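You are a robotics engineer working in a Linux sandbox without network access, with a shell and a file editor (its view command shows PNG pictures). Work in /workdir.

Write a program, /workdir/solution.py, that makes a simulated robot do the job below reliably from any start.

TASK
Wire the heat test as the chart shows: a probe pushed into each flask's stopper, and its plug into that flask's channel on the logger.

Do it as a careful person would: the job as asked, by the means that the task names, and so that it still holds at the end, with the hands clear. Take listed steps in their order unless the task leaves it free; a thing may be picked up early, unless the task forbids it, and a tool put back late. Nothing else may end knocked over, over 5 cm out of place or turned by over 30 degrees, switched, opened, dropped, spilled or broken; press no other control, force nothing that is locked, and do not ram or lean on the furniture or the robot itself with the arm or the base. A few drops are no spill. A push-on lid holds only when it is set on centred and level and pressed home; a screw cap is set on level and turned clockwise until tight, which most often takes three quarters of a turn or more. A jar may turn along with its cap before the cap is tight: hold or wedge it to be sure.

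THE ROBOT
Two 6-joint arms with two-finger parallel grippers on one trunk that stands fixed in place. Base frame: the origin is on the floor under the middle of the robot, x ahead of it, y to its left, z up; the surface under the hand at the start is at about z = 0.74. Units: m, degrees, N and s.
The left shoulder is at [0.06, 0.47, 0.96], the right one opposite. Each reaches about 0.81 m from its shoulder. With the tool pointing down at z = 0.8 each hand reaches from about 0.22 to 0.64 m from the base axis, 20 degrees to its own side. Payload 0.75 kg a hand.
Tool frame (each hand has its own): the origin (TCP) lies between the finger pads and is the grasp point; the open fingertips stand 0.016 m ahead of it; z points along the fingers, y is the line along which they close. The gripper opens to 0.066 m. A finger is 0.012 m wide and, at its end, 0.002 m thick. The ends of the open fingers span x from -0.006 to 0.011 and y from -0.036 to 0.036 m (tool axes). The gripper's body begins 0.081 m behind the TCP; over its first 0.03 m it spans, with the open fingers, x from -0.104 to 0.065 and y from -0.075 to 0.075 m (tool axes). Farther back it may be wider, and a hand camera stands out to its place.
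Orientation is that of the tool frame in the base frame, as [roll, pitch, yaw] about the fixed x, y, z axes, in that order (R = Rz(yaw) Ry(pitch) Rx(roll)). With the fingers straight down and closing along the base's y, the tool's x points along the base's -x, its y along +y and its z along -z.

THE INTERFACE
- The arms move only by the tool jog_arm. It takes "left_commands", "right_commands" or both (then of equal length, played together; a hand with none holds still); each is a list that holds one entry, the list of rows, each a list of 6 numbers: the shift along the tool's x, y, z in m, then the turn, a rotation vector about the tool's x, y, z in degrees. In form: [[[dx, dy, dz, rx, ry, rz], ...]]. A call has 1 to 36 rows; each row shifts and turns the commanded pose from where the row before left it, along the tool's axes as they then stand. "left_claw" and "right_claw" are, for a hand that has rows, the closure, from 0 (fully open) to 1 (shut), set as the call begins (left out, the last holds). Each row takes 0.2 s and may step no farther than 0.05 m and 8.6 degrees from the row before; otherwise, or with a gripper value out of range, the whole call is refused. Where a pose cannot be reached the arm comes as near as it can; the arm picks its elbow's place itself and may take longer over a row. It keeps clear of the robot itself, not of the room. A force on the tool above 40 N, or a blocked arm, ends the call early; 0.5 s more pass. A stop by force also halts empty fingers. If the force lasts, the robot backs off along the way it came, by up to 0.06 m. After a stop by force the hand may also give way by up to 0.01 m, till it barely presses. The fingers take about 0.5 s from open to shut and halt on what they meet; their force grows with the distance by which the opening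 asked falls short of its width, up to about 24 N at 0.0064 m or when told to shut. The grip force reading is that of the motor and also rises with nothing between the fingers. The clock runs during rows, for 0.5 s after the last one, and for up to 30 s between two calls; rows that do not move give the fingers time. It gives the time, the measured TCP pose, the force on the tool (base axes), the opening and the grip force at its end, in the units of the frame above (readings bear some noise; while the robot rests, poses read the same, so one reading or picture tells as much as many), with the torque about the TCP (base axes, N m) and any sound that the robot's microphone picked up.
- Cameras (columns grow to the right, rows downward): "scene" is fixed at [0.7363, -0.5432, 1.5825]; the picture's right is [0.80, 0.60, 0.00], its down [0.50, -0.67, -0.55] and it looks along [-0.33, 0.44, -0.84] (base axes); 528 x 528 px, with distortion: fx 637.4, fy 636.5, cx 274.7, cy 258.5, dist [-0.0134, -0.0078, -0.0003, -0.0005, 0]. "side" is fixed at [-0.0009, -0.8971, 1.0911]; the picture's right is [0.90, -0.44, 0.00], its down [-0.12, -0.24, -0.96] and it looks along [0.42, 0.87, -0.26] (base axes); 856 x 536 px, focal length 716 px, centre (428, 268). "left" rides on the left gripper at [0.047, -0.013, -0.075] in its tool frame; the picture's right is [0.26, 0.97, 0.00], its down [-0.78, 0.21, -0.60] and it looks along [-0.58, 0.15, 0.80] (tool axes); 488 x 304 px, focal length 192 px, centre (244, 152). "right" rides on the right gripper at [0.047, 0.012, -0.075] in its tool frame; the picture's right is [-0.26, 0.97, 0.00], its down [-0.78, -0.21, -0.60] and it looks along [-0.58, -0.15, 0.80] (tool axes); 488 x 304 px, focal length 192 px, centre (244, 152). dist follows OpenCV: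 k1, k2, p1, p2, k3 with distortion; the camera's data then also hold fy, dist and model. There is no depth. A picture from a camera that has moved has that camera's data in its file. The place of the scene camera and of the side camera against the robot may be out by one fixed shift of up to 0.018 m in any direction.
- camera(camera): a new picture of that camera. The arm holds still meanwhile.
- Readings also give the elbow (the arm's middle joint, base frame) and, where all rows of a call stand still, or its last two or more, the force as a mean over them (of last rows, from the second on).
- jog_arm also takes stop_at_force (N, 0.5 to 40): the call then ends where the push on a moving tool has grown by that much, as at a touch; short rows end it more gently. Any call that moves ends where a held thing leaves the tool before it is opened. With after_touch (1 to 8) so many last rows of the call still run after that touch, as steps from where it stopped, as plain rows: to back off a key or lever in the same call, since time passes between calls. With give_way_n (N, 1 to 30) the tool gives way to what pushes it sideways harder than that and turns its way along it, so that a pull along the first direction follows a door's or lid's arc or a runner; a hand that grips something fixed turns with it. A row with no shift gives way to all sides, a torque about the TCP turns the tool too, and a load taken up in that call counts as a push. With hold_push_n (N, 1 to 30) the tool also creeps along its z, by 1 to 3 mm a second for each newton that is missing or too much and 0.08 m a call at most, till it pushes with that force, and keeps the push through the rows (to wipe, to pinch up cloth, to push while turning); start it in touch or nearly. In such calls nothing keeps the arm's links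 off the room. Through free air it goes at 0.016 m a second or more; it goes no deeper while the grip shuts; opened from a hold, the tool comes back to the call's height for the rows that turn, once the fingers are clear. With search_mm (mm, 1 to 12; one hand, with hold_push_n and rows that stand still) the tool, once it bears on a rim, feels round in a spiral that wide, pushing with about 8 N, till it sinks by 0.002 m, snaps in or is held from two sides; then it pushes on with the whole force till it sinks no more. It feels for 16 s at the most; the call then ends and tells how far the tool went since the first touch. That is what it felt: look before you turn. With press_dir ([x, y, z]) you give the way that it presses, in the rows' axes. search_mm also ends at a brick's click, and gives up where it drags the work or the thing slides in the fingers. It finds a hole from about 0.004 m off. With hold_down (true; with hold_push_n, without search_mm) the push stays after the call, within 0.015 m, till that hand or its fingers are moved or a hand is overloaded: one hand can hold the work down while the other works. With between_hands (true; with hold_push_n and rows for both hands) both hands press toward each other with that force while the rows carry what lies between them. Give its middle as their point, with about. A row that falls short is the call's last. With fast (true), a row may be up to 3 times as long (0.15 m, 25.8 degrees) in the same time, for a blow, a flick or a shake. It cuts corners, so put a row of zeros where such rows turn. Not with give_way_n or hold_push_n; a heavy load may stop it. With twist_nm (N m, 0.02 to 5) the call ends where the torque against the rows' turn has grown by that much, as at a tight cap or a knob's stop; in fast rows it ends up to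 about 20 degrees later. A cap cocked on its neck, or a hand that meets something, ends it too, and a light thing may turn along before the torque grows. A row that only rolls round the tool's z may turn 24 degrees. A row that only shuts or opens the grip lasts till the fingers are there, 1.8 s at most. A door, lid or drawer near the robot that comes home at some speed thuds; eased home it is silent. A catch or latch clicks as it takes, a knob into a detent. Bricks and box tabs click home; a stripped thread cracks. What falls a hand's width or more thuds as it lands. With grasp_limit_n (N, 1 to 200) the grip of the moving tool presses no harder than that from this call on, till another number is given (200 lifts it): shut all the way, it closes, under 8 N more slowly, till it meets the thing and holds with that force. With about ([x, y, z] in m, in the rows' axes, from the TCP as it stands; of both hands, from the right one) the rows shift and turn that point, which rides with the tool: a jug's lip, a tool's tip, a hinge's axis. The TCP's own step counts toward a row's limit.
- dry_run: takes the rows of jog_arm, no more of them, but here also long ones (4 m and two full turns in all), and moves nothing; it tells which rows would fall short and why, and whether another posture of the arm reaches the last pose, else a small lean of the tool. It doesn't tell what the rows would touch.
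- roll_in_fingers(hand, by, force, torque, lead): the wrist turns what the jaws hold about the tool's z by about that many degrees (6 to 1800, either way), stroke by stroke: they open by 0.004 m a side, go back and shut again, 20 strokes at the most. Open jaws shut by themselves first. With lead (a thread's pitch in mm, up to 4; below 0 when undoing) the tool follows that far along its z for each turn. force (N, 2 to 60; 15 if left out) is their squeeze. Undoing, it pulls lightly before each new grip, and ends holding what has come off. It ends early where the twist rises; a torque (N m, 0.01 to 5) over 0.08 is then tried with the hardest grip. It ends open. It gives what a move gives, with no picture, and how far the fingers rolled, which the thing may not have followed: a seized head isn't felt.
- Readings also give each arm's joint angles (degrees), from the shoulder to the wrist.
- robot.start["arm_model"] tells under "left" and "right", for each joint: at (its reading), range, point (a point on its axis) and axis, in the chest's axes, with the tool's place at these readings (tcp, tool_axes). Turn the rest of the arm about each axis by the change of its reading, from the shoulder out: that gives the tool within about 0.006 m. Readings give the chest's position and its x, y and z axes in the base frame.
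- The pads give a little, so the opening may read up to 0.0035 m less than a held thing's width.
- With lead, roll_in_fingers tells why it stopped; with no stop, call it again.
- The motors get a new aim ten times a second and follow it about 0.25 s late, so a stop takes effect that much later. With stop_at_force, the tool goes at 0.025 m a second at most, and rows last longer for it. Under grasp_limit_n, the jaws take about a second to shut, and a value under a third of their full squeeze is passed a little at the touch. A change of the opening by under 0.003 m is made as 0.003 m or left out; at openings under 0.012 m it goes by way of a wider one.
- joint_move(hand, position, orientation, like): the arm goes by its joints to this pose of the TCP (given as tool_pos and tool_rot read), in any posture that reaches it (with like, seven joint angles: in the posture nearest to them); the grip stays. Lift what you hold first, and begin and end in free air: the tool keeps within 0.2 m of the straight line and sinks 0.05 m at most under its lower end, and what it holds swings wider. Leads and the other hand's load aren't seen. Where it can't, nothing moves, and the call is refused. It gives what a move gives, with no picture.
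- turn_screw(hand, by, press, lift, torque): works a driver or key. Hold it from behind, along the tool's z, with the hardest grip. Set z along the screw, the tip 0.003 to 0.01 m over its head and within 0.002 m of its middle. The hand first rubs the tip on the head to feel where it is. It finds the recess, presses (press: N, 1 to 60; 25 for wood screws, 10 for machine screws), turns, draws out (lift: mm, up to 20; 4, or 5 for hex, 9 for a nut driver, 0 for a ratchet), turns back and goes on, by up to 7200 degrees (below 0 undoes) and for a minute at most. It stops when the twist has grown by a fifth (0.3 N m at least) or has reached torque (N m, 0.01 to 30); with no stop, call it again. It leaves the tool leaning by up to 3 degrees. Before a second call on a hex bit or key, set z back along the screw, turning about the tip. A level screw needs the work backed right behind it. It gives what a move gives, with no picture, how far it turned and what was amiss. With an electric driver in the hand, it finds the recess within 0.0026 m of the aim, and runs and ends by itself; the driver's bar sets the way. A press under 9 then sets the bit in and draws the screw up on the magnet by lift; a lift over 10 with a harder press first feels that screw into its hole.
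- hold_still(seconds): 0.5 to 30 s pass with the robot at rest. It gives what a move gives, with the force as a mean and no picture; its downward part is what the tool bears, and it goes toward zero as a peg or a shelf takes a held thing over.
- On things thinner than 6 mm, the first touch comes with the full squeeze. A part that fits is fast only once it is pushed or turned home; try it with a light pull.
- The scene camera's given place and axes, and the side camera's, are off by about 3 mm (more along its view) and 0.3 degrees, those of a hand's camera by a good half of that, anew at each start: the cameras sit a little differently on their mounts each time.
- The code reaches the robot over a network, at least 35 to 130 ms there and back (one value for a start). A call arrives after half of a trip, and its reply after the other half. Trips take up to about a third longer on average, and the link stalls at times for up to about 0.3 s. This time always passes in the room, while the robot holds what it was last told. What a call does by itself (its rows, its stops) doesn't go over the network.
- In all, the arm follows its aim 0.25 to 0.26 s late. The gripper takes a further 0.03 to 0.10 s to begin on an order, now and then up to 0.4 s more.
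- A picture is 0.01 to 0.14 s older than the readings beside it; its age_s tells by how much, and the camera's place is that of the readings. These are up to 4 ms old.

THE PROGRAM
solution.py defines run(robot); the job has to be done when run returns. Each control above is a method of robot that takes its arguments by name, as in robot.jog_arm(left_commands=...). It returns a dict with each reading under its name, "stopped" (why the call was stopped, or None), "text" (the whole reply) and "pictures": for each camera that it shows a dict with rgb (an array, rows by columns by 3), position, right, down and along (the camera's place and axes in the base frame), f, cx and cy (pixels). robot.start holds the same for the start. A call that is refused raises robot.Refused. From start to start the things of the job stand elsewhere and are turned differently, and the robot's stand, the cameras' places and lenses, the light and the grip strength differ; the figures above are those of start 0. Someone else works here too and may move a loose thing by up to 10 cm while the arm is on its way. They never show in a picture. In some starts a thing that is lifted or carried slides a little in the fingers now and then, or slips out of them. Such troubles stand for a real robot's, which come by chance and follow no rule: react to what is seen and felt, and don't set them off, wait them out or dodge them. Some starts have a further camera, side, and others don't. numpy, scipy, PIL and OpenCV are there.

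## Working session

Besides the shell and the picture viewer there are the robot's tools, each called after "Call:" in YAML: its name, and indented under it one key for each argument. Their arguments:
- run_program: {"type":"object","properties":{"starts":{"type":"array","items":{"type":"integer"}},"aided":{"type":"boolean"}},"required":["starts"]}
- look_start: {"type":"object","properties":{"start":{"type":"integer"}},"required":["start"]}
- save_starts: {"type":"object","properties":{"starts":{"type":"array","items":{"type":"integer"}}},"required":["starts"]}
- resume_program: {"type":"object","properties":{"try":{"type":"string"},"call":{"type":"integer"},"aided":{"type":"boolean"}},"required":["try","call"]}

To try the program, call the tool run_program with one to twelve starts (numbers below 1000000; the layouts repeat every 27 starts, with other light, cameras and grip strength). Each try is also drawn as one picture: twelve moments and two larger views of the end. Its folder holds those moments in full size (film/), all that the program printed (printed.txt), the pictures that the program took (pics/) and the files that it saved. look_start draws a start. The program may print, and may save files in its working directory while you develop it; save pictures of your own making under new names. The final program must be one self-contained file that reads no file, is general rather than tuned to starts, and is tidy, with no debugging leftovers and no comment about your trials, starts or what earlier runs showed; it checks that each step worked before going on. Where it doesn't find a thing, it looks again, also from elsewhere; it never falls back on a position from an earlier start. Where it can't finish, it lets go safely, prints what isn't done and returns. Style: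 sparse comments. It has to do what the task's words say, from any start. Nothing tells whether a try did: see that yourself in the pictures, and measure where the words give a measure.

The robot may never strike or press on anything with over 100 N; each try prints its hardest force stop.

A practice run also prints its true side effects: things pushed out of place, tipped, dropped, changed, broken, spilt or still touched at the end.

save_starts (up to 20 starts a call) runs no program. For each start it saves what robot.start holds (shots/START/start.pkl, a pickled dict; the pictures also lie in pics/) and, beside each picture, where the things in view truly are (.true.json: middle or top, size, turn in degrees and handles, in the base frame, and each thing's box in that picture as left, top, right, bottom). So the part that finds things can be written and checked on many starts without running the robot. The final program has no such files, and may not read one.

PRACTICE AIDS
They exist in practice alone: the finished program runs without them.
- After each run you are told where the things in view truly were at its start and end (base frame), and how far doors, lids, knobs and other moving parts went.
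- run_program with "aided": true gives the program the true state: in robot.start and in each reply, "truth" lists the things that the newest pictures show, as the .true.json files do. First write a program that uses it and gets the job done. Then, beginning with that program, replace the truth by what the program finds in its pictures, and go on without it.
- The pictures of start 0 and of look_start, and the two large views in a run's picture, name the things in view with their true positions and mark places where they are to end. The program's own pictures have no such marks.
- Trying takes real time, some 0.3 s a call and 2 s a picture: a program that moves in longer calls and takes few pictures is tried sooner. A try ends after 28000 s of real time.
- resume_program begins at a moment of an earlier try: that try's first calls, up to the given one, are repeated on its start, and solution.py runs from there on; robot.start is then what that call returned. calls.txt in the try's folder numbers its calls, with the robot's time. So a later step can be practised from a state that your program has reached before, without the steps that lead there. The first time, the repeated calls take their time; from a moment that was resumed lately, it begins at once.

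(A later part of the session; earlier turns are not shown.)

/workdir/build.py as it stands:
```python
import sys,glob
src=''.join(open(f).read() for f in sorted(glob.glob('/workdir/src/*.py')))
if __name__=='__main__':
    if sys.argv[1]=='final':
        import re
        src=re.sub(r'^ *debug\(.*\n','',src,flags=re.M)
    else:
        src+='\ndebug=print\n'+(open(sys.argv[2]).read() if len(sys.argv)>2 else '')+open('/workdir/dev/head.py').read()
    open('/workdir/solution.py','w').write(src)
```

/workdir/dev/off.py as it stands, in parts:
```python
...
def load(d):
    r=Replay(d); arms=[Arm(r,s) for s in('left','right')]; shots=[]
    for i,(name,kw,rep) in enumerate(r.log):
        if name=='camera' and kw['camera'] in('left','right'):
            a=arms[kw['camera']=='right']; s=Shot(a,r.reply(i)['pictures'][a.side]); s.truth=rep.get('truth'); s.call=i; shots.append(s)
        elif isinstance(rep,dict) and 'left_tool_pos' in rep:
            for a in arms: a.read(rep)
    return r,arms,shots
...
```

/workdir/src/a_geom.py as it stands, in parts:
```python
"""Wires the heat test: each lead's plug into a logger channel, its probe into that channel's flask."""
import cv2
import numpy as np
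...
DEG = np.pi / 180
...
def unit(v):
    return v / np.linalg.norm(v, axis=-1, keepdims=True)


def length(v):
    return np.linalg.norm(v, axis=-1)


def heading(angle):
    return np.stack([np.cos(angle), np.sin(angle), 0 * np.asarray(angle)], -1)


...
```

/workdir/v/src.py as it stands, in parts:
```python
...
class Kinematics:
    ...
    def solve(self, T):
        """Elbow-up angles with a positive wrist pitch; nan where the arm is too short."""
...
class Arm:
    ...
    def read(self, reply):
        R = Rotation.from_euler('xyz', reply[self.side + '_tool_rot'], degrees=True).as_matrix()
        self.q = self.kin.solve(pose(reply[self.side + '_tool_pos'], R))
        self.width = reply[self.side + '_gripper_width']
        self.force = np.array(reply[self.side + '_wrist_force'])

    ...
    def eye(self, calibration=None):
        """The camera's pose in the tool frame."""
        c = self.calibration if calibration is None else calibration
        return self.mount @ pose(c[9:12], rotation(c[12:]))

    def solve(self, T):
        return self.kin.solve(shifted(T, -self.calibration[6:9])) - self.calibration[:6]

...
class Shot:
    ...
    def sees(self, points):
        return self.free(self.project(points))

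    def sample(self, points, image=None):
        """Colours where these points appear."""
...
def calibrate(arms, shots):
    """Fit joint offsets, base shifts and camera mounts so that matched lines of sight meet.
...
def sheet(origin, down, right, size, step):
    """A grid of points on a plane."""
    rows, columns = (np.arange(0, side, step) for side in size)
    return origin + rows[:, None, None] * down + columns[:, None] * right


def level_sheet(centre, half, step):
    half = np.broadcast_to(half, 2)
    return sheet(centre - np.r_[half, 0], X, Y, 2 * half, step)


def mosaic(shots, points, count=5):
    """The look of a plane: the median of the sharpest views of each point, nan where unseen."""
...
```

View /workdir/v/a.png

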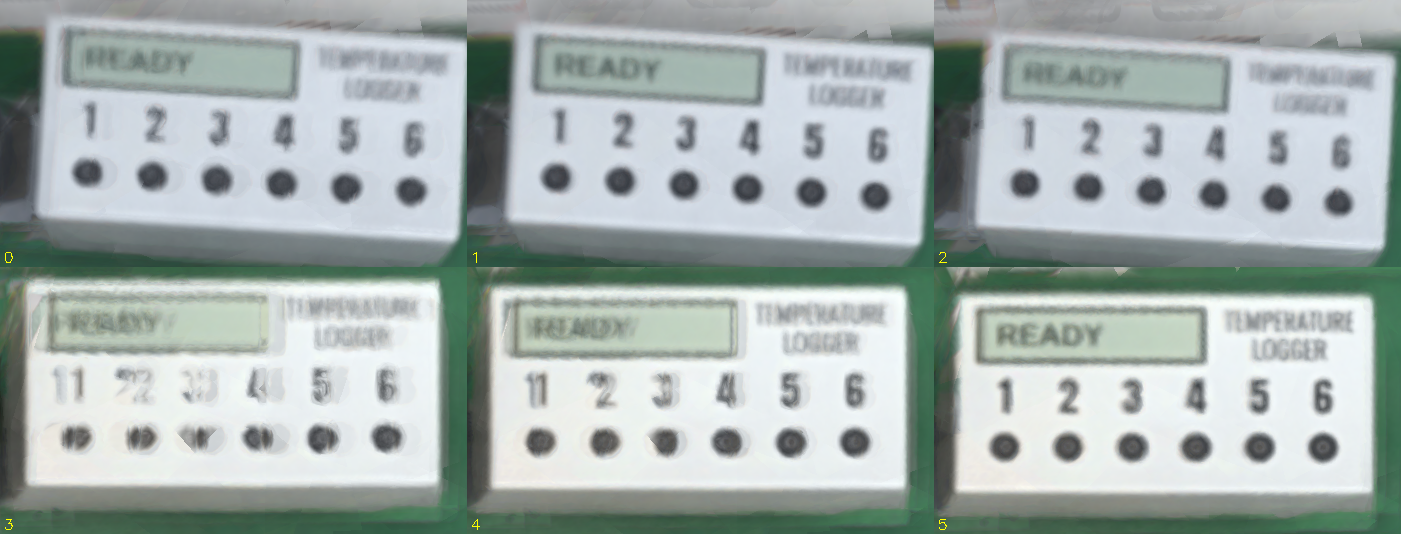

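```bash
cd /workdir; sed -i 's/^import cv2$/from collections import namedtuple\n\nimport cv2/' src/a_geom.py; cat > src/d_find.py <<'E'


def ramp(value, low, high):
    return np.clip((value - low) / (high - low), 0, 1)


def orange(rgb):
    r, g, b = np.moveaxis(rgb + 4, -1, 0)
    return np.minimum(ramp((r - g) / (r + g), 0.0, 0.16), ramp((g - b) / (g + b), 0.04, 0.16))


def green(rgb):
    r, g, b = np.moveaxis(rgb + 4, -1, 0)
    return (g > 1.2 * r) & (g > 1.08 * b)


def white(rgb):
    mat = green(rgb)
    level = np.median(rgb[mat][:, 1]) if mat.sum() > 50 else 100.0
    least = rgb.min(-1)
    return ramp(least / (rgb.max(-1) + 1), 0.68, 0.82) * ramp(least / level, 0.8, 1.2)


Kind = namedtuple('Kind', 'name body pin colour')
PROBE = Kind('probe', 0.036, 0.050, orange)
PLUG = Kind('plug', 0.030, 0.014, white)
RADIUS = 0.0075
BOOT = 0.012
FLASK_HEIGHT, FLASK_RADIUS, STOPPER_RADIUS = 0.192, 0.029, 0.017
LOGGER_HEIGHT, SOCKET_PITCH, SOCKETS = 0.050, 0.038, 6

Part = namedtuple('Part', 'centre axis score')


def peaks(score, least, apart):
    """Indices of the local maxima, best first."""
    top = (score == ndimage.maximum_filter(score, apart)) & (score > least)
    return np.argwhere(top)[np.argsort(-score[top])]


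def find_parts(shot, kind, centre, half):
    """Probes or plugs that lie at the height of centre, within half of it."""
    step = 0.002
    points = level_sheet(centre, np.asarray(half) + 0.03, step)
    steep = (shot.origin[2] - centre[2]) / length(points - shot.origin) > 0.6
    mask = (kind.colour(shot.sample(points)) * steep * shot.sees(points)).astype(np.float32)
    offsets = np.dstack(np.mgrid[-16:17, -16:17]) * step
    angles = np.radians(np.arange(0, 180, 10))
    scores = []
    for angle in angles:
        along, across = offsets @ heading(angle)[:2], abs(offsets @ heading(angle + np.pi / 2)[:2])
        end = abs(along) - kind.body / 2
        ends = (end > 0.005) & (end < 0.012) & (across > 0.003) & (across < 0.008)
        body, ahead, behind, beside = (
            cv2.filter2D(mask, -1, (zone / zone.sum()).astype(np.float32)) for zone in (
                (end < -0.001) & (across < 0.0065), ends & (along > 0), ends & (along < 0),
                (end < 0) & (across > 0.0105) & (across < 0.0145)))
        scores.append(body - 0.8 * np.maximum(ahead, behind) - 0.4 * beside)
    parts = []
    for i, j in peaks(np.max(scores, 0), 0.45, 9)[:12]:
        part = outline_part(shot, kind, points[i, j], heading(angles[np.argmax([s[i, j] for s in scores])]))
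        if part and (abs(part.centre - centre)[:2] < half).all() and all(
                length(part.centre - other.centre) > 0.012 for other in parts):
            parts.append(part)
    return parts


def run_around(profile, middle):
    """Where a profile falls to half its level on each side of an index."""
    level = np.median(profile[middle - 6:middle + 7]) / 2
    ends = []
    for side in (profile[middle::-1], profile[middle:]):
        k = np.argmax(side < level)
        ends.append(k - (level - side[k]) / (side[k - 1] - side[k]) if k else np.nan)
    return -ends[0], ends[1]


def outline_part(shot, kind, centre, axis):
    """Refine a candidate from its outline; None if it has not the shape, the boot and the pin."""
    step = 0.0005
    mask = kind.colour(shot.rgb).astype(np.float32)
    reach = int(kind.body * 0.4 / step)
    for _ in range(3):
        side = np.cross(Z, axis)
        points = sheet(centre - 80 * step * axis - 40 * step * side, axis, side, (160.5 * step, 80.5 * step), step)
        patch = shot.sample(points, mask)
        back, front = np.multiply(run_around(patch[:, 30:51].mean(1), 80), step)
        rear, fore = (np.multiply(run_around(patch[80 + k:80 + k + reach].mean(0), 40), step) for k in (-reach, 0))
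        if not np.isfinite(back + front):
            return None
        width = (np.ptp(rear) + np.ptp(fore)) / 2
        centre = centre + axis * (back + front) / 2
        if width < 0.024:
            centre = centre + side * (rear + fore).mean() / 2
            axis = unit(axis + 0.8 * side * np.clip((fore - rear).mean() / (reach * step), -0.2, 0.2))
    if not -0.005 < front - back - kind.body < 0.011 or width < 0.012:
        return None
    side = np.cross(Z, axis)
    beyond = (front - back) / 2 + np.linspace(0.003, 0.009, 7)
    ends = centre + np.array([beyond, -beyond])[..., None, None] * axis + np.linspace(-0.001, 0.001, 3)[:, None] * side
    if not shot.sees(centre + np.outer([-1, 0, 1], axis) * beyond[0]).all():
        return None
    blue = shot.sample(ends)[..., 2].mean((1, 2))
    contrast = (blue[0] - blue[1]) / blue.sum()
    if abs(contrast) < 0.15:
        return None
    shape = np.exp(-((front - back - kind.body - 0.002) / 0.01) ** 2 - (np.nan_to_num(width - 0.016, nan=0.01) / 0.01) ** 2)
    return Part(centre, axis * np.sign(contrast), shape * min(abs(contrast), 0.4) / length(centre - shot.origin))


def spot_score(rgb, step, inner, outer):
    """How much darker a disc is than the darkest part of a ring around it."""
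    grey = ndimage.gaussian_filter(np.nan_to_num(rgb.mean(-1)), 0.4 * inner / step)
    ring = np.min([np.roll(grey, np.round(heading(a)[:2] * outer / step).astype(int), (0, 1))
                   for a in np.arange(12) * np.pi / 6], 0)
    return (ring - grey) / (ring + 30)


SOCKET, HOLE = (0.007, 0.0115), (0.002, 0.008)


def find_spot(shot, near, size, reach):
    """The middle of a socket or stopper hole close to a point and at its height; None if unseen."""
    step = size[1] / 20
    points = level_sheet(near, reach + 1.5 * size[1], step)
    rgb = np.where(shot.sees(points)[..., None], shot.sample(points), 0)
    score = np.where(length(points - near) < reach, spot_score(rgb, step, *size), 0)
    if score.max() < 0.12:
        return None
    spot = points.reshape(-1, 3)[score.argmax()]
    grey = rgb.mean(-1)
    for _ in range(3):
        away = length(points - spot)
        bright = np.median(grey[abs(away - size[1]) < step])
        dark = np.percentile(grey[away < size[0]], 30)
        weight = ramp(grey, 0.75 * bright + 0.25 * dark, 0.4 * bright + 0.6 * dark) * (away < np.mean(size))
        if size is SOCKET:
            weight[away < 0.6 * size[0]] = 1
        if not weight.any():
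            return None
        spot = np.tensordot(weight, points, 2) / weight.sum()
    return spot


def triangulate(shots, near, size, reach):
    """A spot's place from all pictures that show it."""
    for radius in (reach, reach / 2):
        seen = [(shot.origin, find_spot(shot, near, size, radius)) for shot in shots
                if length(near - shot.origin) < 0.45 and unit(shot.origin - near)[2] > 0.5]
        seen = np.array([pair for pair in seen if pair[1] is not None])
        if len(seen) < 2:
            return near
        origins, rays = seen[:, 0], unit(seen[:, 1] - seen[:, 0])
        across = np.eye(3) - rays[:, :, None] * rays[:, None]
        sharp = weight = (0.2 / length(near - origins)) ** 2
        for _ in range(8):
            A = across * weight[:, None, None]
            point = np.linalg.solve(A.sum(0) + 1e-3 * np.eye(3), (A @ origins[..., None]).sum(0)[:, 0] + 1e-3 * near)
            weight = sharp / (1 + (length((across @ (point - origins)[..., None])[..., 0]) / 0.001) ** 2)
        near = point
    return near


def find_sockets(shots, centre, half):
    """The logger's row of sockets, from left to right; None if it is not there."""
    step = 0.002
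    points = level_sheet(centre, half, step)
    score = spot_score(mosaic(shots, points), step, *SOCKET)
    score = ndimage.maximum_filter(np.clip(score, 0, 1), 2).astype(np.float32)
    along = (np.arange(SOCKETS) - (SOCKETS - 1) / 2) * SOCKET_PITCH
    best, sockets = 0.25, None
    for angle in np.radians(np.arange(-135, -45, 1.5)):
        row = np.outer(along, heading(angle))
        each = np.array([np.roll(score, -np.round(p[:2] / step).astype(int), (0, 1)) for p in row])
        total = (each.mean(0) + each.min(0)) / 2
        if total.max() > best:
            best, sockets = total.max(), points.reshape(-1, 3)[total.argmax()] + row
    debug('socket row', best)
    return None if sockets is None else np.array([triangulate(shots, p, SOCKET, 0.014) for p in sockets])


def find_flasks(shots, centre, half):
    """The holes in the grey stoppers."""
    step = 0.001
    points = level_sheet(centre, half, step)
    rgb = np.nan_to_num(mosaic(shots, points, 3))
    grey = ramp(rgb.min(-1) / (rgb.max(-1) + 1), 0.7, 0.8) * ramp(rgb.mean(-1), 40, 70)
    away = length(np.dstack(np.mgrid[-13:14, -13:14]))
    top = ((away > 5) & (away < 13)).astype(np.float32)
    mean, square, plain = (cv2.filter2D(v.astype(np.float32), -1, top / top.sum())
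                           for v in (rgb.mean(-1), rgb.mean(-1) ** 2, grey))
    rough = np.sqrt(np.maximum(square - mean ** 2, 0)) / (mean + 1)
    score = (spot_score(rgb, step, *HOLE) - 1.5 * rough) * (plain > 0.8)
    debug('holes', [(points[i, j].round(3), score[i, j].round(2)) for i, j in peaks(score, 0.02, 60)[:7]])
    return [triangulate(shots, points[i, j], HOLE, 0.008) for i, j in peaks(score, 0.05, 60)[:8]]
E
python3 - <<'E'
exec(open('/workdir/dev/off.py').read())
np.set_printoptions(precision=4)
for s in (0,3,10,20):
    debug=lambda *a:0
    r,arms,shots=load(f'9:{s}'); P=calibrate(arms,shots); debug=print; t=time.time()
    S=find_sockets(shots,np.array([0.52,-0.08,0.79]),(0.17,0.42)); print(S[[0,5]],S[:,2],length(np.diff(S,axis=0)),time.time()-t); z=np.median(S[:,2])-0.05
    H=find_flasks(shots,np.array([0.54,0.22,z+0.192]),(0.16,0.36)); print(np.array(sorted(H,key=lambda h:h[1])).T,time.time()-t)
    for kind,name,c,d in((PROBE,'temperature probe',0.35,0.019),(PLUG,'logger plug',-0.3,0)):
        T=[t for t in r.start['truth'] if t['name']==name]; TA=np.array([heading(t['yaw']*DEG+np.pi/2) for t in T]); TP=np.array([t['centre'] for t in T])-d*TA; rows=[]
        for i,sh in enumerate(shots):
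            for p in find_parts(sh,kind,np.array([0.38,c,z+RADIUS]),(0.22,0.32)):
                k=length(TP-p.centre).argmin(); e=(p.centre-TP[k])[:2]*1e3; a=np.degrees(np.arctan2(np.cross(TA[k],p.axis)[2],TA[k]@p.axis))
                if length(e)>12 or abs(a)>25: print('  BAD',name,i,p,a)
                else: rows.append([k,*e,a,p.score])
        rows=np.array(rows); m=np.array([rows[rows[:,0]==k,1:4].mean(0) for k in range(5)]); print(name,np.bincount(rows[:,0].astype(int)),'mean',m.mean(0).round(1),'sd',(rows[:,1:4]-m[rows[:,0].astype(int)]).std(0).round(1),'score',rows[:,4].min().round(2),time.time()-t)
E
```

```text
socket row 0.48349935
[[ 0.5124 -0.1041  0.7855]
 [ 0.5009 -0.2943  0.7857]] [0.7855 0.785  0.7849 0.7848 0.7848 0.7857] [0.0382 0.0383 0.0381 0.0383 0.0378] 1.2838592529296875
holes [(array([0.55 , 0.18 , 0.927]), np.float32(0.31)), (array([0.551, 0.246, 0.927]), np.float32(0.31)), (array([0.55 , 0.047, 0.927]), np.float32(0.29)), (array([0.55 , 0.114, 0.927]), np.float32(0.28)), (array([ 0.549, -0.016,  0.927]), np.float32(0.18)), (array([ 0.498, -0.102,  0.927]), np.float32(0.12)), (array([0.648, 0.258, 0.927]), np.float32(0.1))]
[[ 0.498   0.5469  0.5472  0.5475  0.5481  0.5493  0.6558]
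 [-0.102  -0.018   0.048   0.1145  0.1804  0.2464  0.2603]
 [ 0.9269  0.9289  0.929   0.929   0.9292  0.9283  0.9228]] 3.6031479835510254
  BAD temperature probe 14 Part(centre=array([0.5489, 0.0609, 0.7424]), axis=array([-0.5  ,  0.866,  0.   ]), score=np.float64(0.3150329308444388)) 35.999999999999986
temperature probe [5 7 7 8 8] mean [ 2.3 -3.5 -0.5] sd [0.5 1.2 0.3] score 0.36 18.953741550445557
  BAD logger plug 2 Part(centre=array([ 0.5087, -0.0452,  0.7424]), axis=array([0.6428, 0.766 , 0.    ]), score=np.float64(0.2817950447083539)) 140.00000000000003
  BAD logger plug 2 Part(centre=array([ 0.4965, -0.1136,  0.7424]), axis=array([0.766 , 0.6428, 0.    ]), score=np.float64(0.13774080030380106)) 130.0
  BAD logger plug 10 Part(centre=array([0.5145, 0.0197, 0.7424]), axis=array([-0.866,  0.5  ,  0.   ]), score=np.float64(0.1637073780357136)) -119.99999999999999
  BAD logger plug 11 Part(centre=array([ 0.5086, -0.0473,  0.7424]), axis=array([0.6428, 0.766 , 0.    ]), score=np.float64(0.1249292226471851)) 140.00000000000003
  BAD logger plug 11 Part(centre=array([ 0.522 , -0.0548,  0.7424]), axis=array([0., 1., 0.]), score=np.float64(0.15320225706656207)) -180.0
  BAD logger plug 13 Part(centre=array([ 0.5101, -0.5901,  0.7424]), axis=array([-0.866,  0.5  ,  0.   ]), score=np.float64(0.10893118122953876)) -113.99999999999996
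  BAD logger plug 14 Part(centre=array([ 0.5444, -0.0698,  0.7424]), axis=array([-0.1736, -0.9848, -0.    ]), score=np.float64(0.1649628817466082)) -9.999999999999993
  BAD logger plug 14 Part(centre=array([ 0.5079, -0.0418,  0.7424]), axis=array([0.6428, 0.766 , 0.    ]), score=np.float64(0.13049990023810223)) 140.00000000000003
  BAD logger plug 16 Part(centre=array([ 0.5461, -0.0539,  0.7424]), axis=array([-0.5  , -0.866, -0.   ]), score=np.float64(0.10791345966302023)) -29.999999999999996
  BAD logger plug 16 Part(centre=array([ 0.5021, -0.1557,  0.7424]), axis=array([ 0.9848, -0.1736, -0.    ]), score=np.float64(0.14820013409979457)) 80.00000000000001
  BAD logger plug 17 Part(centre=array([ 0.5077, -0.5581,  0.7424]), axis=array([0.9397, 0.342 , 0.    ]), score=np.float64(0.24255601313365308)) 116.00000000000006
  BAD logger plug 17 Part(centre=array([ 0.5071, -0.5935,  0.7424]), axis=array([-0.866,  0.5  ,  0.   ]), score=np.float64(0.12472696693153917)) -113.99999999999996
  BAD logger plug 18 Part(centre=array([ 0.5134, -0.5543,  0.7424]), axis=array([-0.9397,  0.342 ,  0.    ]), score=np.float64(0.20118046195442604)) -103.99999999999997
  BAD logger plug 18 Part(centre=array([ 0.3383, -0.534 ,  0.7424]), axis=array([0.1736, 0.9848, 0.    ]), score=np.float64(0.3157332263355429)) 176.00000000000006
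  BAD logger plug 19 Part(centre=array([ 0.4676, -0.5838,  0.7424]), axis=array([-0.866,  0.5  ,  0.   ]), score=np.float64(0.14356800805957556)) -113.99999999999996
  BAD logger plug 19 Part(centre=array([ 0.4667, -0.6138,  0.7424]), axis=array([-0.9397, -0.342 , -0.    ]), score=np.float64(0.14827307637581394)) -63.999999999999964
  BAD logger plug 19 Part(centre=array([ 0.4676, -0.5578,  0.7424]), axis=array([-0.9397,  0.342 ,  0.    ]), score=np.float64(0.30611465764193757)) -103.99999999999997
  BAD logger plug 20 Part(centre=array([ 0.4739, -0.5739,  0.7424]), axis=array([-0.866,  0.5  ,  0.   ]), score=np.float64(0.14143780788826635)) -113.99999999999996
  BAD logger plug 20 Part(centre=array([ 0.4737, -0.598 ,  0.7424]), axis=array([-1., -0., -0.]), score=np.float64(0.1255774594015056)) -83.99999999999997
  BAD logger plug 20 Part(centre=array([ 0.4736, -0.616 ,  0.7424]), axis=array([-1., -0., -0.]), score=np.float64(0.1380241686933253)) -83.99999999999997
  BAD logger plug 21 Part(centre=array([ 0.3935, -0.4889,  0.7424]), axis=array([-0.0776, -0.997 , -0.    ]), score=np.float64(0.46165785246539603)) 1.5500262145654047
  BAD logger plug 21 Part(centre=array([ 0.506 , -0.604 ,  0.7424]), axis=array([-0.866,  0.5  ,  0.   ]), score=np.float64(0.12477335085940004)) -113.99999999999996
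  BAD logger plug 22 Part(centre=array([ 0.5125, -0.0792,  0.7424]), axis=array([ 0.866, -0.5  , -0.   ]), score=np.float64(0.09510873605794873)) 60.00000000000002
logger plug [2 4 5 4 4] mean [-2.8 -5.6 -0.2] sd [0.7 2.2 0.6] score 0.31 32.77527379989624
socket row 0.49929374
[[ 0.5054  0.0641  0.7919]
 [ 0.513  -0.1258  0.7918]] [0.7919 0.7919 0.7918 0.7916 0.7915 0.7918] [0.038  0.038  0.0378 0.0381 0.0381] 0.9742081165313721
holes [(array([0.553, 0.38 , 0.934]), np.float32(0.53)), (array([0.552, 0.314, 0.934]), np.float32(0.46)), (array([0.553, 0.447, 0.934]), np.float32(0.41)), (array([0.551, 0.181, 0.934]), np.float32(0.38)), (array([0.551, 0.247, 0.934]), np.float32(0.38)), (array([ 0.559, -0.067,  0.934]), np.float32(0.38)), (array([ 0.553, -0.111,  0.934]), np.float32(0.32))]
[[ 0.5586  0.4132  0.5651  0.55    0.5508  0.551   0.5515  0.552 ]
 [-0.1091 -0.0941 -0.065   0.1809  0.2471  0.3133  0.3796  0.4458]
 [ 0.93    0.9521  0.9288  0.9346  0.9346  0.9348  0.935   0.9351]] 2.9630794525146484
  BAD temperature probe 5 Part(centre=array([0.2223, 0.0702, 0.7493]), axis=array([-0.2048, -0.9788, -0.    ]), score=np.float64(0.4231990365159465)) 179.18055384164464
  BAD temperature probe 5 Part(centre=array([0.2165, 0.0946, 0.7493]), axis=array([ 0.866, -0.5  , -0.   ]), score=np.float64(0.18483624174100394)) -108.99999999999999
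temperature probe [4 8 5 7 7] mean [ 7.5 -1.9 -0.2] sd [0.5 0.9 0.4] score 0.42 12.42759895324707
  BAD logger plug 12 Part(centre=array([ 0.4813, -0.4136,  0.7493]), axis=array([-0.866,  0.5  ,  0.   ]), score=np.float64(0.1659473424084435)) -108.99999999999996
  BAD logger plug 13 Part(centre=array([ 0.5164, -0.358 ,  0.7493]), axis=array([-1., -0., -0.]), score=np.float64(0.11054451273980669)) -91.0
  BAD logger plug 13 Part(centre=array([ 0.5159, -0.37  ,  0.7493]), axis=array([-0.866, -0.5  , -0.   ]), score=np.float64(0.1512997253165646)) -61.0
  BAD logger plug 13 Part(centre=array([ 0.5144, -0.5983,  0.7493]), axis=array([-0.866,  0.5  ,  0.   ]), score=np.float64(0.15690840045268906)) -108.99999999999996
  BAD logger plug 14 Part(centre=array([ 0.4974, -0.4528,  0.7493]), axis=array([-0.866,  0.5  ,  0.   ]), score=np.float64(0.17304051783961055)) -108.99999999999996
  BAD logger plug 14 Part(centre=array([ 0.4978, -0.3679,  0.7493]), axis=array([-0.866,  0.5  ,  0.   ]), score=np.float64(0.14003590651368233)) -108.99999999999996
  BAD logger plug 14 Part(centre=array([ 0.498 , -0.384 ,  0.7493]), axis=array([-0.866,  0.5  ,  0.   ]), score=np.float64(0.17369574082043274)) -108.99999999999996
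  BAD logger plug 14 Part(centre=array([ 0.498 , -0.406 ,  0.7493]), axis=array([-0.866, -0.5  , -0.   ]), score=np.float64(0.18669730340715515)) -48.999999999999964
  BAD logger plug 14 Part(centre=array([ 0.5256, -0.1447,  0.7493]), axis=array([0.5  , 0.866, 0.   ]), score=np.float64(0.20221443592052513)) 149.0
  BAD logger plug 14 Part(centre=array([ 0.5562, -0.3519,  0.7493]), axis=array([0.766 , 0.6428, 0.    ]), score=np.float64(0.1218971913377423)) 129.00000000000003
  BAD logger plug 15 Part(centre=array([ 0.4585, -0.4937,  0.7493]), axis=array([-0.866, -0.5  , -0.   ]), score=np.float64(0.12438376931914094)) -48.999999999999964
  BAD logger plug 15 Part(centre=array([ 0.4597, -0.3582,  0.7493]), axis=array([0.866, 0.5  , 0.   ]), score=np.float64(0.2539237017677189)) 131.00000000000006
  BAD logger plug 15 Part(centre=array([ 0.4589, -0.4685,  0.7493]), axis=array([-0.866,  0.5  ,  0.   ]), score=np.float64(0.11056262885124471)) -108.99999999999996
  BAD logger plug 15 Part(centre=array([ 0.5436, -0.1406,  0.7493]), axis=array([0.5  , 0.866, 0.   ]), score=np.float64(0.15591836840952422)) 149.0
  BAD logger plug 17 Part(centre=array([ 0.5113, -0.422 ,  0.7493]), axis=array([-1., -0., -0.]), score=np.float64(0.17972514095830422)) -78.99999999999997
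  BAD logger plug 17 Part(centre=array([ 0.51  , -0.574 ,  0.7493]), axis=array([-0.866,  0.5  ,  0.   ]), score=np.float64(0.1724056096331148)) -108.99999999999996
  BAD logger plug 17 Part(centre=array([ 0.5098, -0.6019,  0.7493]), axis=array([-0.866,  0.5  ,  0.   ]), score=np.float64(0.20031425201985129)) -108.99999999999996
  BAD logger plug 17 Part(centre=array([ 0.5111, -0.4533,  0.7493]), axis=array([-0.866, -0.5  , -0.   ]), score=np.float64(0.1979761437260889)) -48.999999999999964
  BAD logger plug 17 Part(centre=array([ 0.51  , -0.556 ,  0.7493]), axis=array([-0.866,  0.5  ,  0.   ]), score=np.float64(0.17439172471259654)) -108.99999999999996
  BAD logger plug 18 Part(centre=array([ 0.5224, -0.416 ,  0.7493]), axis=array([-1., -0., -0.]), score=np.float64(0.12605173762089752)) -78.99999999999997
  BAD logger plug 18 Part(centre=array([ 0.5206, -0.5704,  0.7493]), axis=array([-0.866,  0.5  ,  0.   ]), score=np.float64(0.21017463391987437)) -108.99999999999996
  BAD logger plug 18 Part(centre=array([ 0.5219, -0.4459,  0.7493]), axis=array([-0.866,  0.5  ,  0.   ]), score=np.float64(0.16157976333328458)) -108.99999999999996
  BAD logger plug 18 Part(centre=array([ 0.522 , -0.472 ,  0.7493]), axis=array([-0.866,  0.5  ,  0.   ]), score=np.float64(0.2049896844065183)) -108.99999999999996
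  BAD logger plug 18 Part(centre=array([ 0.5214, -0.5044,  0.7493]), axis=array([-0.866, -0.5  , -0.   ]), score=np.float64(0.23194078898796505)) -48.999999999999964
  BAD logger plug 18 Part(centre=array([ 0.5212, -0.5407,  0.7493]), axis=array([-0.866,  0.5  ,  0.   ]), score=np.float64(0.212595558055339)) -108.99999999999996
  BAD logger plug 18 Part(centre=array([ 0.5208, -0.5173,  0.7493]), axis=array([-0.866,  0.5  ,  0.   ]), score=np.float64(0.21400785535859904)) -108.99999999999996
  BAD logger plug 19 Part(centre=array([ 0.4729, -0.414 ,  0.7493]), axis=array([-1., -0., -0.]), score=np.float64(0.15818668140659958)) -78.99999999999997
  BAD logger plug 19 Part(centre=array([ 0.4716, -0.5282,  0.7493]), axis=array([-0.866, -0.5  , -0.   ]), score=np.float64(0.19843550516835698)) -48.999999999999964
  BAD logger plug 19 Part(centre=array([ 0.4704, -0.6002,  0.7493]), axis=array([-0.866,  0.5  ,  0.   ]), score=np.float64(0.1685319160212591)) -108.99999999999996
  BAD logger plug 19 Part(centre=array([ 0.4721, -0.464 ,  0.7493]), axis=array([-0.866,  0.5  ,  0.   ]), score=np.float64(0.1935028876204725)) -108.99999999999996
  BAD logger plug 19 Part(centre=array([ 0.4718, -0.4901,  0.7493]), axis=array([-0.866, -0.5  , -0.   ]), score=np.float64(0.20970175735191893)) -48.999999999999964
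  BAD logger plug 19 Part(centre=array([ 0.4724, -0.4438,  0.7493]), axis=array([-0.866, -0.5  , -0.   ]), score=np.float64(0.20548079372730327)) -48.999999999999964
  BAD logger plug 20 Part(centre=array([ 0.4762, -0.4541,  0.7493]), axis=array([-0.866,  0.5  ,  0.   ]), score=np.float64(0.18161196770625695)) -108.99999999999996
  BAD logger plug 21 Part(centre=array([ 0.5092, -0.3583,  0.7493]), axis=array([0.9397, 0.342 , 0.    ]), score=np.float64(0.21016135152842247)) 109.00000000000001
  BAD logger plug 21 Part(centre=array([ 0.5085, -0.4457,  0.7493]), axis=array([-0.866, -0.5  , -0.   ]), score=np.float64(0.17802016720216896)) -48.999999999999964
  BAD logger plug 22 Part(centre=array([ 0.4995, -0.3817,  0.7493]), axis=array([-0.866,  0.5  ,  0.   ]), score=np.float64(0.20515026161781239)) -108.99999999999996
  BAD logger plug 22 Part(centre=array([ 0.536 , -0.1402,  0.7493]), axis=array([0., 1., 0.]), score=np.float64(0.13373392888734062)) 179.0
  BAD logger plug 22 Part(centre=array([ 0.5503, -0.1386,  0.7493]), axis=array([-0.5  ,  0.866,  0.   ]), score=np.float64(0.14981402095769772)) -151.00000000000003
  BAD logger plug 23 Part(centre=array([ 0.4782, -0.4161,  0.7493]), axis=array([-0.866,  0.5  ,  0.   ]), score=np.float64(0.11754431904948255)) -108.99999999999996
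  BAD logger plug 23 Part(centre=array([ 0.4788, -0.3563,  0.7493]), axis=array([-0.9397,  0.342 ,  0.    ]), score=np.float64(0.2625029006238068)) -98.99999999999997
  BAD logger plug 23 Part(centre=array([ 0.479 , -0.3714,  0.7493]), axis=array([-0.866,  0.5  ,  0.   ]), score=np.float64(0.1533499852441747)) -108.99999999999996
logger plug [3 8 8 8 9] mean [ 2.9 -2.1 -0.4] sd [0.3 1.7 1.1] score 0.41 25.87432599067688
socket row 0.48420456
[[ 0.4824  0.0473  0.7887]
 [ 0.4814 -0.1436  0.7899]] [0.7887 0.7888 0.7887 0.7899 0.79   0.7899] [0.0382 0.0382 0.0384 0.038  0.038 ] 1.0099544525146484
holes [(array([0.488, 0.336, 0.931]), np.float32(0.46)), (array([0.488, 0.271, 0.931]), np.float32(0.42)), (array([0.488, 0.403, 0.931]), np.float32(0.42)), (array([ 0.411, -0.075,  0.931]), np.float32(0.37)), (array([0.49 , 0.138, 0.931]), np.float32(0.37)), (array([0.489, 0.204, 0.931]), np.float32(0.32)), (array([0.576, 0.301, 0.931]), np.float32(0.31))]
[[ 0.4066  0.5254  0.4896  0.4889  0.4886  0.579   0.488   0.4874]
 [-0.0769 -0.0721  0.1383  0.2046  0.2704  0.303   0.3366  0.4024]
 [ 0.9362  0.9269  0.9314  0.9319  0.9314  0.9333  0.9312  0.9317]] 3.054943323135376
temperature probe [3 4 5 7 6] mean [-7.9  0.8  0.8] sd [0.2 0.8 0.4] score 0.48 13.855134963989258
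  BAD logger plug 4 Part(centre=array([0.5203, 0.0026, 0.7468]), axis=array([-0.9397,  0.342 ,  0.    ]), score=np.float64(0.2387437495693076)) -108.00000000000003
  BAD logger plug 4 Part(centre=array([ 0.5224, -0.0206,  0.7468]), axis=array([-0.866, -0.5  , -0.   ]), score=np.float64(0.21088661783475246)) -58.00000000000002
  BAD logger plug 5 Part(centre=array([ 0.4748, -0.162 ,  0.7468]), axis=array([1., 0., 0.]), score=np.float64(0.04520254122196974)) 91.99999999999999
  BAD logger plug 5 Part(centre=array([ 0.5158, -0.0007,  0.7468]), axis=array([-0.866,  0.5  ,  0.   ]), score=np.float64(0.08823021472079783)) -118.00000000000001
  BAD logger plug 11 Part(centre=array([ 0.5165, -0.1983,  0.7468]), axis=array([-0.6428,  0.766 ,  0.    ]), score=np.float64(0.09882256063204377)) -144.0
  BAD logger plug 12 Part(centre=array([ 0.508 , -0.1597,  0.7468]), axis=array([0., 1., 0.]), score=np.float64(0.15682516516546066)) 176.0
  BAD logger plug 13 Part(centre=array([ 0.48  , -0.43  ,  0.7468]), axis=array([-0.866, -0.5  , -0.   ]), score=np.float64(0.17605657833694818)) -64.00000000000001
  BAD logger plug 13 Part(centre=array([ 0.4802, -0.3999,  0.7468]), axis=array([0.9397, 0.342 , 0.    ]), score=np.float64(0.21360458597893855)) 106.0
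  BAD logger plug 13 Part(centre=array([ 0.4802, -0.4161,  0.7468]), axis=array([-0.866,  0.5  ,  0.   ]), score=np.float64(0.16058080105468261)) -124.00000000000003
  BAD logger plug 13 Part(centre=array([ 0.4809, -0.4595,  0.7468]), axis=array([-0.866, -0.5  , -0.   ]), score=np.float64(0.16445011456287095)) -64.00000000000001
  BAD logger plug 13 Part(centre=array([ 0.4819, -0.5699,  0.7468]), axis=array([-0.866,  0.5  ,  0.   ]), score=np.float64(0.14951099497293713)) -124.00000000000003
  BAD logger plug 15 Part(centre=array([ 0.4283, -0.5038,  0.7468]), axis=array([-0.866, -0.5  , -0.   ]), score=np.float64(0.19418206402642388)) -64.00000000000001
  BAD logger plug 15 Part(centre=array([ 0.4288, -0.3986,  0.7468]), axis=array([-0.766 ,  0.6428,  0.    ]), score=np.float64(0.15958114427813164)) -134.0
  BAD logger plug 15 Part(centre=array([ 0.4279, -0.4479,  0.7468]), axis=array([-0.866,  0.5  ,  0.   ]), score=np.float64(0.1730937889274131)) -124.00000000000003
  BAD logger plug 15 Part(centre=array([ 0.4282, -0.4741,  0.7468]), axis=array([-0.866,  0.5  ,  0.   ]), score=np.float64(0.19539145859502083)) -124.00000000000003
  BAD logger plug 15 Part(centre=array([ 0.4276, -0.4198,  0.7468]), axis=array([-0.866,  0.5  ,  0.   ]), score=np.float64(0.14233792120800504)) -124.00000000000003
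  BAD logger plug 16 Part(centre=array([ 0.473 , -0.074 ,  0.7468]), axis=array([1., 0., 0.]), score=np.float64(0.13575713840012135)) 91.99999999999999
  BAD logger plug 16 Part(centre=array([ 0.4732, -0.0361,  0.7468]), axis=array([0.9848, 0.1736, 0.    ]), score=np.float64(0.11242894598619135)) 101.99999999999999
  BAD logger plug 16 Part(centre=array([0.4734, 0.012 , 0.7468]), axis=array([1., 0., 0.]), score=np.float64(0.11437244419298016)) 91.99999999999999
  BAD logger plug 17 Part(centre=array([ 0.4754, -0.448 ,  0.7468]), axis=array([-1., -0., -0.]), score=np.float64(0.12283696647517439)) -94.00000000000001
  BAD logger plug 17 Part(centre=array([ 0.4757, -0.4999,  0.7468]), axis=array([-0.9397,  0.342 ,  0.    ]), score=np.float64(0.17838910709595932)) -114.00000000000001
  BAD logger plug 17 Part(centre=array([ 0.4756, -0.4838,  0.7468]), axis=array([-0.866,  0.5  ,  0.   ]), score=np.float64(0.15487251983198955)) -124.00000000000003
  BAD logger plug 17 Part(centre=array([ 0.4759, -0.526 ,  0.7468]), axis=array([-0.9397,  0.342 ,  0.    ]), score=np.float64(0.19267833007885418)) -114.00000000000001
  BAD logger plug 17 Part(centre=array([ 0.4763, -0.5721,  0.7468]), axis=array([-0.9397,  0.342 ,  0.    ]), score=np.float64(0.13378058319070324)) -114.00000000000001
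  BAD logger plug 17 Part(centre=array([ 0.4762, -0.5459,  0.7468]), axis=array([-0.9397, -0.342 , -0.    ]), score=np.float64(0.18101508006351627)) -74.00000000000001
  BAD logger plug 17 Part(centre=array([ 0.4771, -0.6074,  0.7468]), axis=array([-0.866, -0.5  , -0.   ]), score=np.float64(0.1676768592344146)) -64.00000000000001
  BAD logger plug 18 Part(centre=array([ 0.4882, -0.5541,  0.7468]), axis=array([-0.9397,  0.342 ,  0.    ]), score=np.float64(0.17586356065350983)) -114.00000000000001
  BAD logger plug 18 Part(centre=array([ 0.4881, -0.51  ,  0.7468]), axis=array([-0.866,  0.5  ,  0.   ]), score=np.float64(0.209504065486811)) -124.00000000000003
  BAD logger plug 18 Part(centre=array([ 0.4878, -0.4869,  0.7468]), axis=array([-0.866, -0.5  , -0.   ]), score=np.float64(0.19490936317394494)) -64.00000000000001
  BAD logger plug 19 Part(centre=array([ 0.4382, -0.44  ,  0.7468]), axis=array([-1., -0., -0.]), score=np.float64(0.1751958580222163)) -94.00000000000001
  BAD logger plug 19 Part(centre=array([ 0.4383, -0.4698,  0.7468]), axis=array([-0.866, -0.5  , -0.   ]), score=np.float64(0.21260982509360146)) -64.00000000000001
  BAD logger plug 19 Part(centre=array([ 0.4386, -0.4857,  0.7468]), axis=array([-0.866, -0.5  , -0.   ]), score=np.float64(0.2362235100640969)) -64.00000000000001
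  BAD logger plug 19 Part(centre=array([ 0.4388, -0.5145,  0.7468]), axis=array([-0.866,  0.5  ,  0.   ]), score=np.float64(0.21721440786316282)) -124.00000000000003
  BAD logger plug 20 Part(centre=array([ 0.4445, -0.4443,  0.7468]), axis=array([-0.866,  0.5  ,  0.   ]), score=np.float64(0.20728415848309167)) -124.00000000000003
  BAD logger plug 20 Part(centre=array([ 0.4447, -0.4624,  0.7468]), axis=array([-0.866,  0.5  ,  0.   ]), score=np.float64(0.19085554536992758)) -124.00000000000003
  BAD logger plug 20 Part(centre=array([ 0.446 , -0.6   ,  0.7468]), axis=array([-0.866, -0.5  , -0.   ]), score=np.float64(0.21188522259406123)) -64.00000000000001
  BAD logger plug 20 Part(centre=array([ 0.446 , -0.614 ,  0.7468]), axis=array([-0.866,  0.5  ,  0.   ]), score=np.float64(0.2253272137713871)) -124.00000000000003
  BAD logger plug 21 Part(centre=array([ 0.4749, -0.3982,  0.7468]), axis=array([-0.9848,  0.1736,  0.    ]), score=np.float64(0.2730527367160268)) -104.0
  BAD logger plug 21 Part(centre=array([ 0.4766, -0.5064,  0.7468]), axis=array([-0.866,  0.5  ,  0.   ]), score=np.float64(0.15678724518979842)) -124.00000000000003
  BAD logger plug 21 Part(centre=array([ 0.4759, -0.4721,  0.7468]), axis=array([-0.866, -0.5  , -0.   ]), score=np.float64(0.17194757564650537)) -64.00000000000001
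  BAD logger plug 21 Part(centre=array([ 0.4765, -0.5317,  0.7468]), axis=array([-0.866, -0.5  , -0.   ]), score=np.float64(0.15150665365164198)) -64.00000000000001
  BAD logger plug 21 Part(centre=array([ 0.4766, -0.5517,  0.7468]), axis=array([-0.866, -0.5  , -0.   ]), score=np.float64(0.16626010879738087)) -64.00000000000001
  BAD logger plug 21 Part(centre=array([ 0.4746, -0.4152,  0.7468]), axis=array([-0.866,  0.5  ,  0.   ]), score=np.float64(0.17274780580268562)) -124.00000000000003
  BAD logger plug 21 Part(centre=array([ 0.4767, -0.5696,  0.7468]), axis=array([-0.866, -0.5  , -0.   ]), score=np.float64(0.1420667243064413)) -64.00000000000001
  BAD logger plug 22 Part(centre=array([ 0.5099, -0.1597,  0.7468]), axis=array([-0.342 ,  0.9397,  0.    ]), score=np.float64(0.1640064667148177)) -164.00000000000003
  BAD logger plug 22 Part(centre=array([ 0.4902, -0.1596,  0.7468]), axis=array([0.5  , 0.866, 0.   ]), score=np.float64(0.13201094400215072)) 145.99999999999997
logger plug [1 3 4 7 9] mean [-2.7 -0.6  0.8] sd [0.2 1.9 0.5] score 0.54 33.53093242645264
socket row 0.49204013
[[ 0.5816 -0.1496  0.7916]
 [ 0.5816 -0.3396  0.792 ]] [0.7916 0.7916 0.7917 0.7921 0.7918 0.792 ] [0.0379 0.0379 0.0379 0.0381 0.0382] 1.3822360038757324
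holes [(array([0.599, 0.047, 0.934]), np.float32(0.42)), (array([0.6  , 0.245, 0.934]), np.float32(0.35)), (array([ 0.599, -0.019,  0.934]), np.float32(0.31)), (array([0.6  , 0.114, 0.934]), np.float32(0.24)), (array([0.599, 0.179, 0.934]), np.float32(0.23)), (array([0.645, 0.378, 0.934]), np.float32(0.19)), (array([0.681, 0.255, 0.934]), np.float32(0.14))]
[[ 0.5985  0.6008  0.6001  0.6014  0.602   0.681   0.645   0.656 ]
 [-0.0182  0.0464  0.1126  0.1785  0.2443  0.255   0.378   0.528 ]
 [ 0.9344  0.9327  0.9336  0.9327  0.9325  0.9337  0.9337  0.9337]] 3.962825059890747
  BAD temperature probe 5 Part(centre=array([0.2733, 0.3355, 0.7492]), axis=array([0.342 , 0.9397, 0.    ]), score=np.float64(0.19232886114348444)) -21.000000000000007
temperature probe [ 5  8  7 13  8] mean [ 6.7 -5.  -0.1] sd [0.7 0.8 1.8] score 0.16 18.84177851676941
  BAD logger plug 1 Part(centre=array([ 0.5811, -0.0649,  0.7492]), axis=array([-0.9848, -0.1736, -0.    ]), score=np.float64(0.2559983069185001)) -83.0
  BAD logger plug 1 Part(centre=array([0.5673, 0.0189, 0.7492]), axis=array([-0.766 ,  0.6428,  0.    ]), score=np.float64(0.18722162489507338)) -133.00000000000003
  BAD logger plug 4 Part(centre=array([0.567 , 0.0106, 0.7492]), axis=array([0.866, 0.5  , 0.   ]), score=np.float64(0.11256740227806078)) 117.0
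  BAD logger plug 4 Part(centre=array([ 0.5765, -0.0569,  0.7492]), axis=array([-0.9848, -0.1736, -0.    ]), score=np.float64(0.1894196949034046)) -83.0
  BAD logger plug 5 Part(centre=array([ 0.5699, -0.0604,  0.7492]), axis=array([-0.9848, -0.1736, -0.    ]), score=np.float64(0.17592004744682485)) -83.0
  BAD logger plug 10 Part(centre=array([0.5671, 0.0174, 0.7492]), axis=array([-0.866,  0.5  ,  0.   ]), score=np.float64(0.20263760092377628)) -122.99999999999999
  BAD logger plug 13 Part(centre=array([ 0.5494, -0.554 ,  0.7492]), axis=array([-1., -0., -0.]), score=np.float64(0.1286674682224294)) -86.99999999999997
  BAD logger plug 13 Part(centre=array([ 0.5488, -0.6025,  0.7492]), axis=array([-0.866,  0.5  ,  0.   ]), score=np.float64(0.14783324298402803)) -116.99999999999997
  BAD logger plug 13 Part(centre=array([ 0.5493, -0.5736,  0.7492]), axis=array([-0.866,  0.5  ,  0.   ]), score=np.float64(0.16846208388609107)) -116.99999999999997
  BAD logger plug 13 Part(centre=array([ 0.5912, -0.1271,  0.7492]), axis=array([ 0.6428, -0.766 , -0.    ]), score=np.float64(0.1362571643380553)) 37.000000000000014
  BAD logger plug 17 Part(centre=array([ 0.5457, -0.61  ,  0.7492]), axis=array([-1., -0., -0.]), score=np.float64(0.12594924613627378)) -86.99999999999997
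  BAD logger plug 17 Part(centre=array([ 0.5459, -0.592 ,  0.7492]), axis=array([-1., -0., -0.]), score=np.float64(0.1420533984306847)) -86.99999999999997
  BAD logger plug 18 Part(centre=array([ 0.5929, -0.3545,  0.7492]), axis=array([0.5  , 0.866, 0.   ]), score=np.float64(0.15724520015925186)) 151.99999999999997
  BAD logger plug 20 Part(centre=array([ 0.5081, -0.568 ,  0.7492]), axis=array([-0.866, -0.5  , -0.   ]), score=np.float64(0.11688484909411684)) -56.99999999999998
  BAD logger plug 20 Part(centre=array([ 0.5078, -0.613 ,  0.7492]), axis=array([-0.866,  0.5  ,  0.   ]), score=np.float64(0.1452440468542933)) -116.99999999999997
  BAD logger plug 21 Part(centre=array([ 0.5434, -0.5584,  0.7492]), axis=array([0.866, 0.5  , 0.   ]), score=np.float64(0.16242271147168527)) 123.00000000000003
  BAD logger plug 21 Part(centre=array([ 0.543 , -0.5946,  0.7492]), axis=array([-0.866,  0.5  ,  0.   ]), score=np.float64(0.2147995263693077)) -116.99999999999997
  BAD logger plug 21 Part(centre=array([ 0.543 , -0.5734,  0.7492]), axis=array([-0.866, -0.5  , -0.   ]), score=np.float64(0.23436241563491275)) -56.99999999999998
  BAD logger plug 22 Part(centre=array([ 0.5968, -0.1225,  0.7492]), axis=array([ 0.6428, -0.766 , -0.    ]), score=np.float64(0.16730549192207578)) 37.000000000000014
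  BAD logger plug 22 Part(centre=array([0.5672, 0.0087, 0.7492]), axis=array([-0.866, -0.5  , -0.   ]), score=np.float64(0.2068234649656674)) -63.0
logger plug [6 7 6 6 8] mean [ 2.7 -3.4 -0.2] sd [0.4 1.6 0.7] score 0.72 38.357396364212036
```

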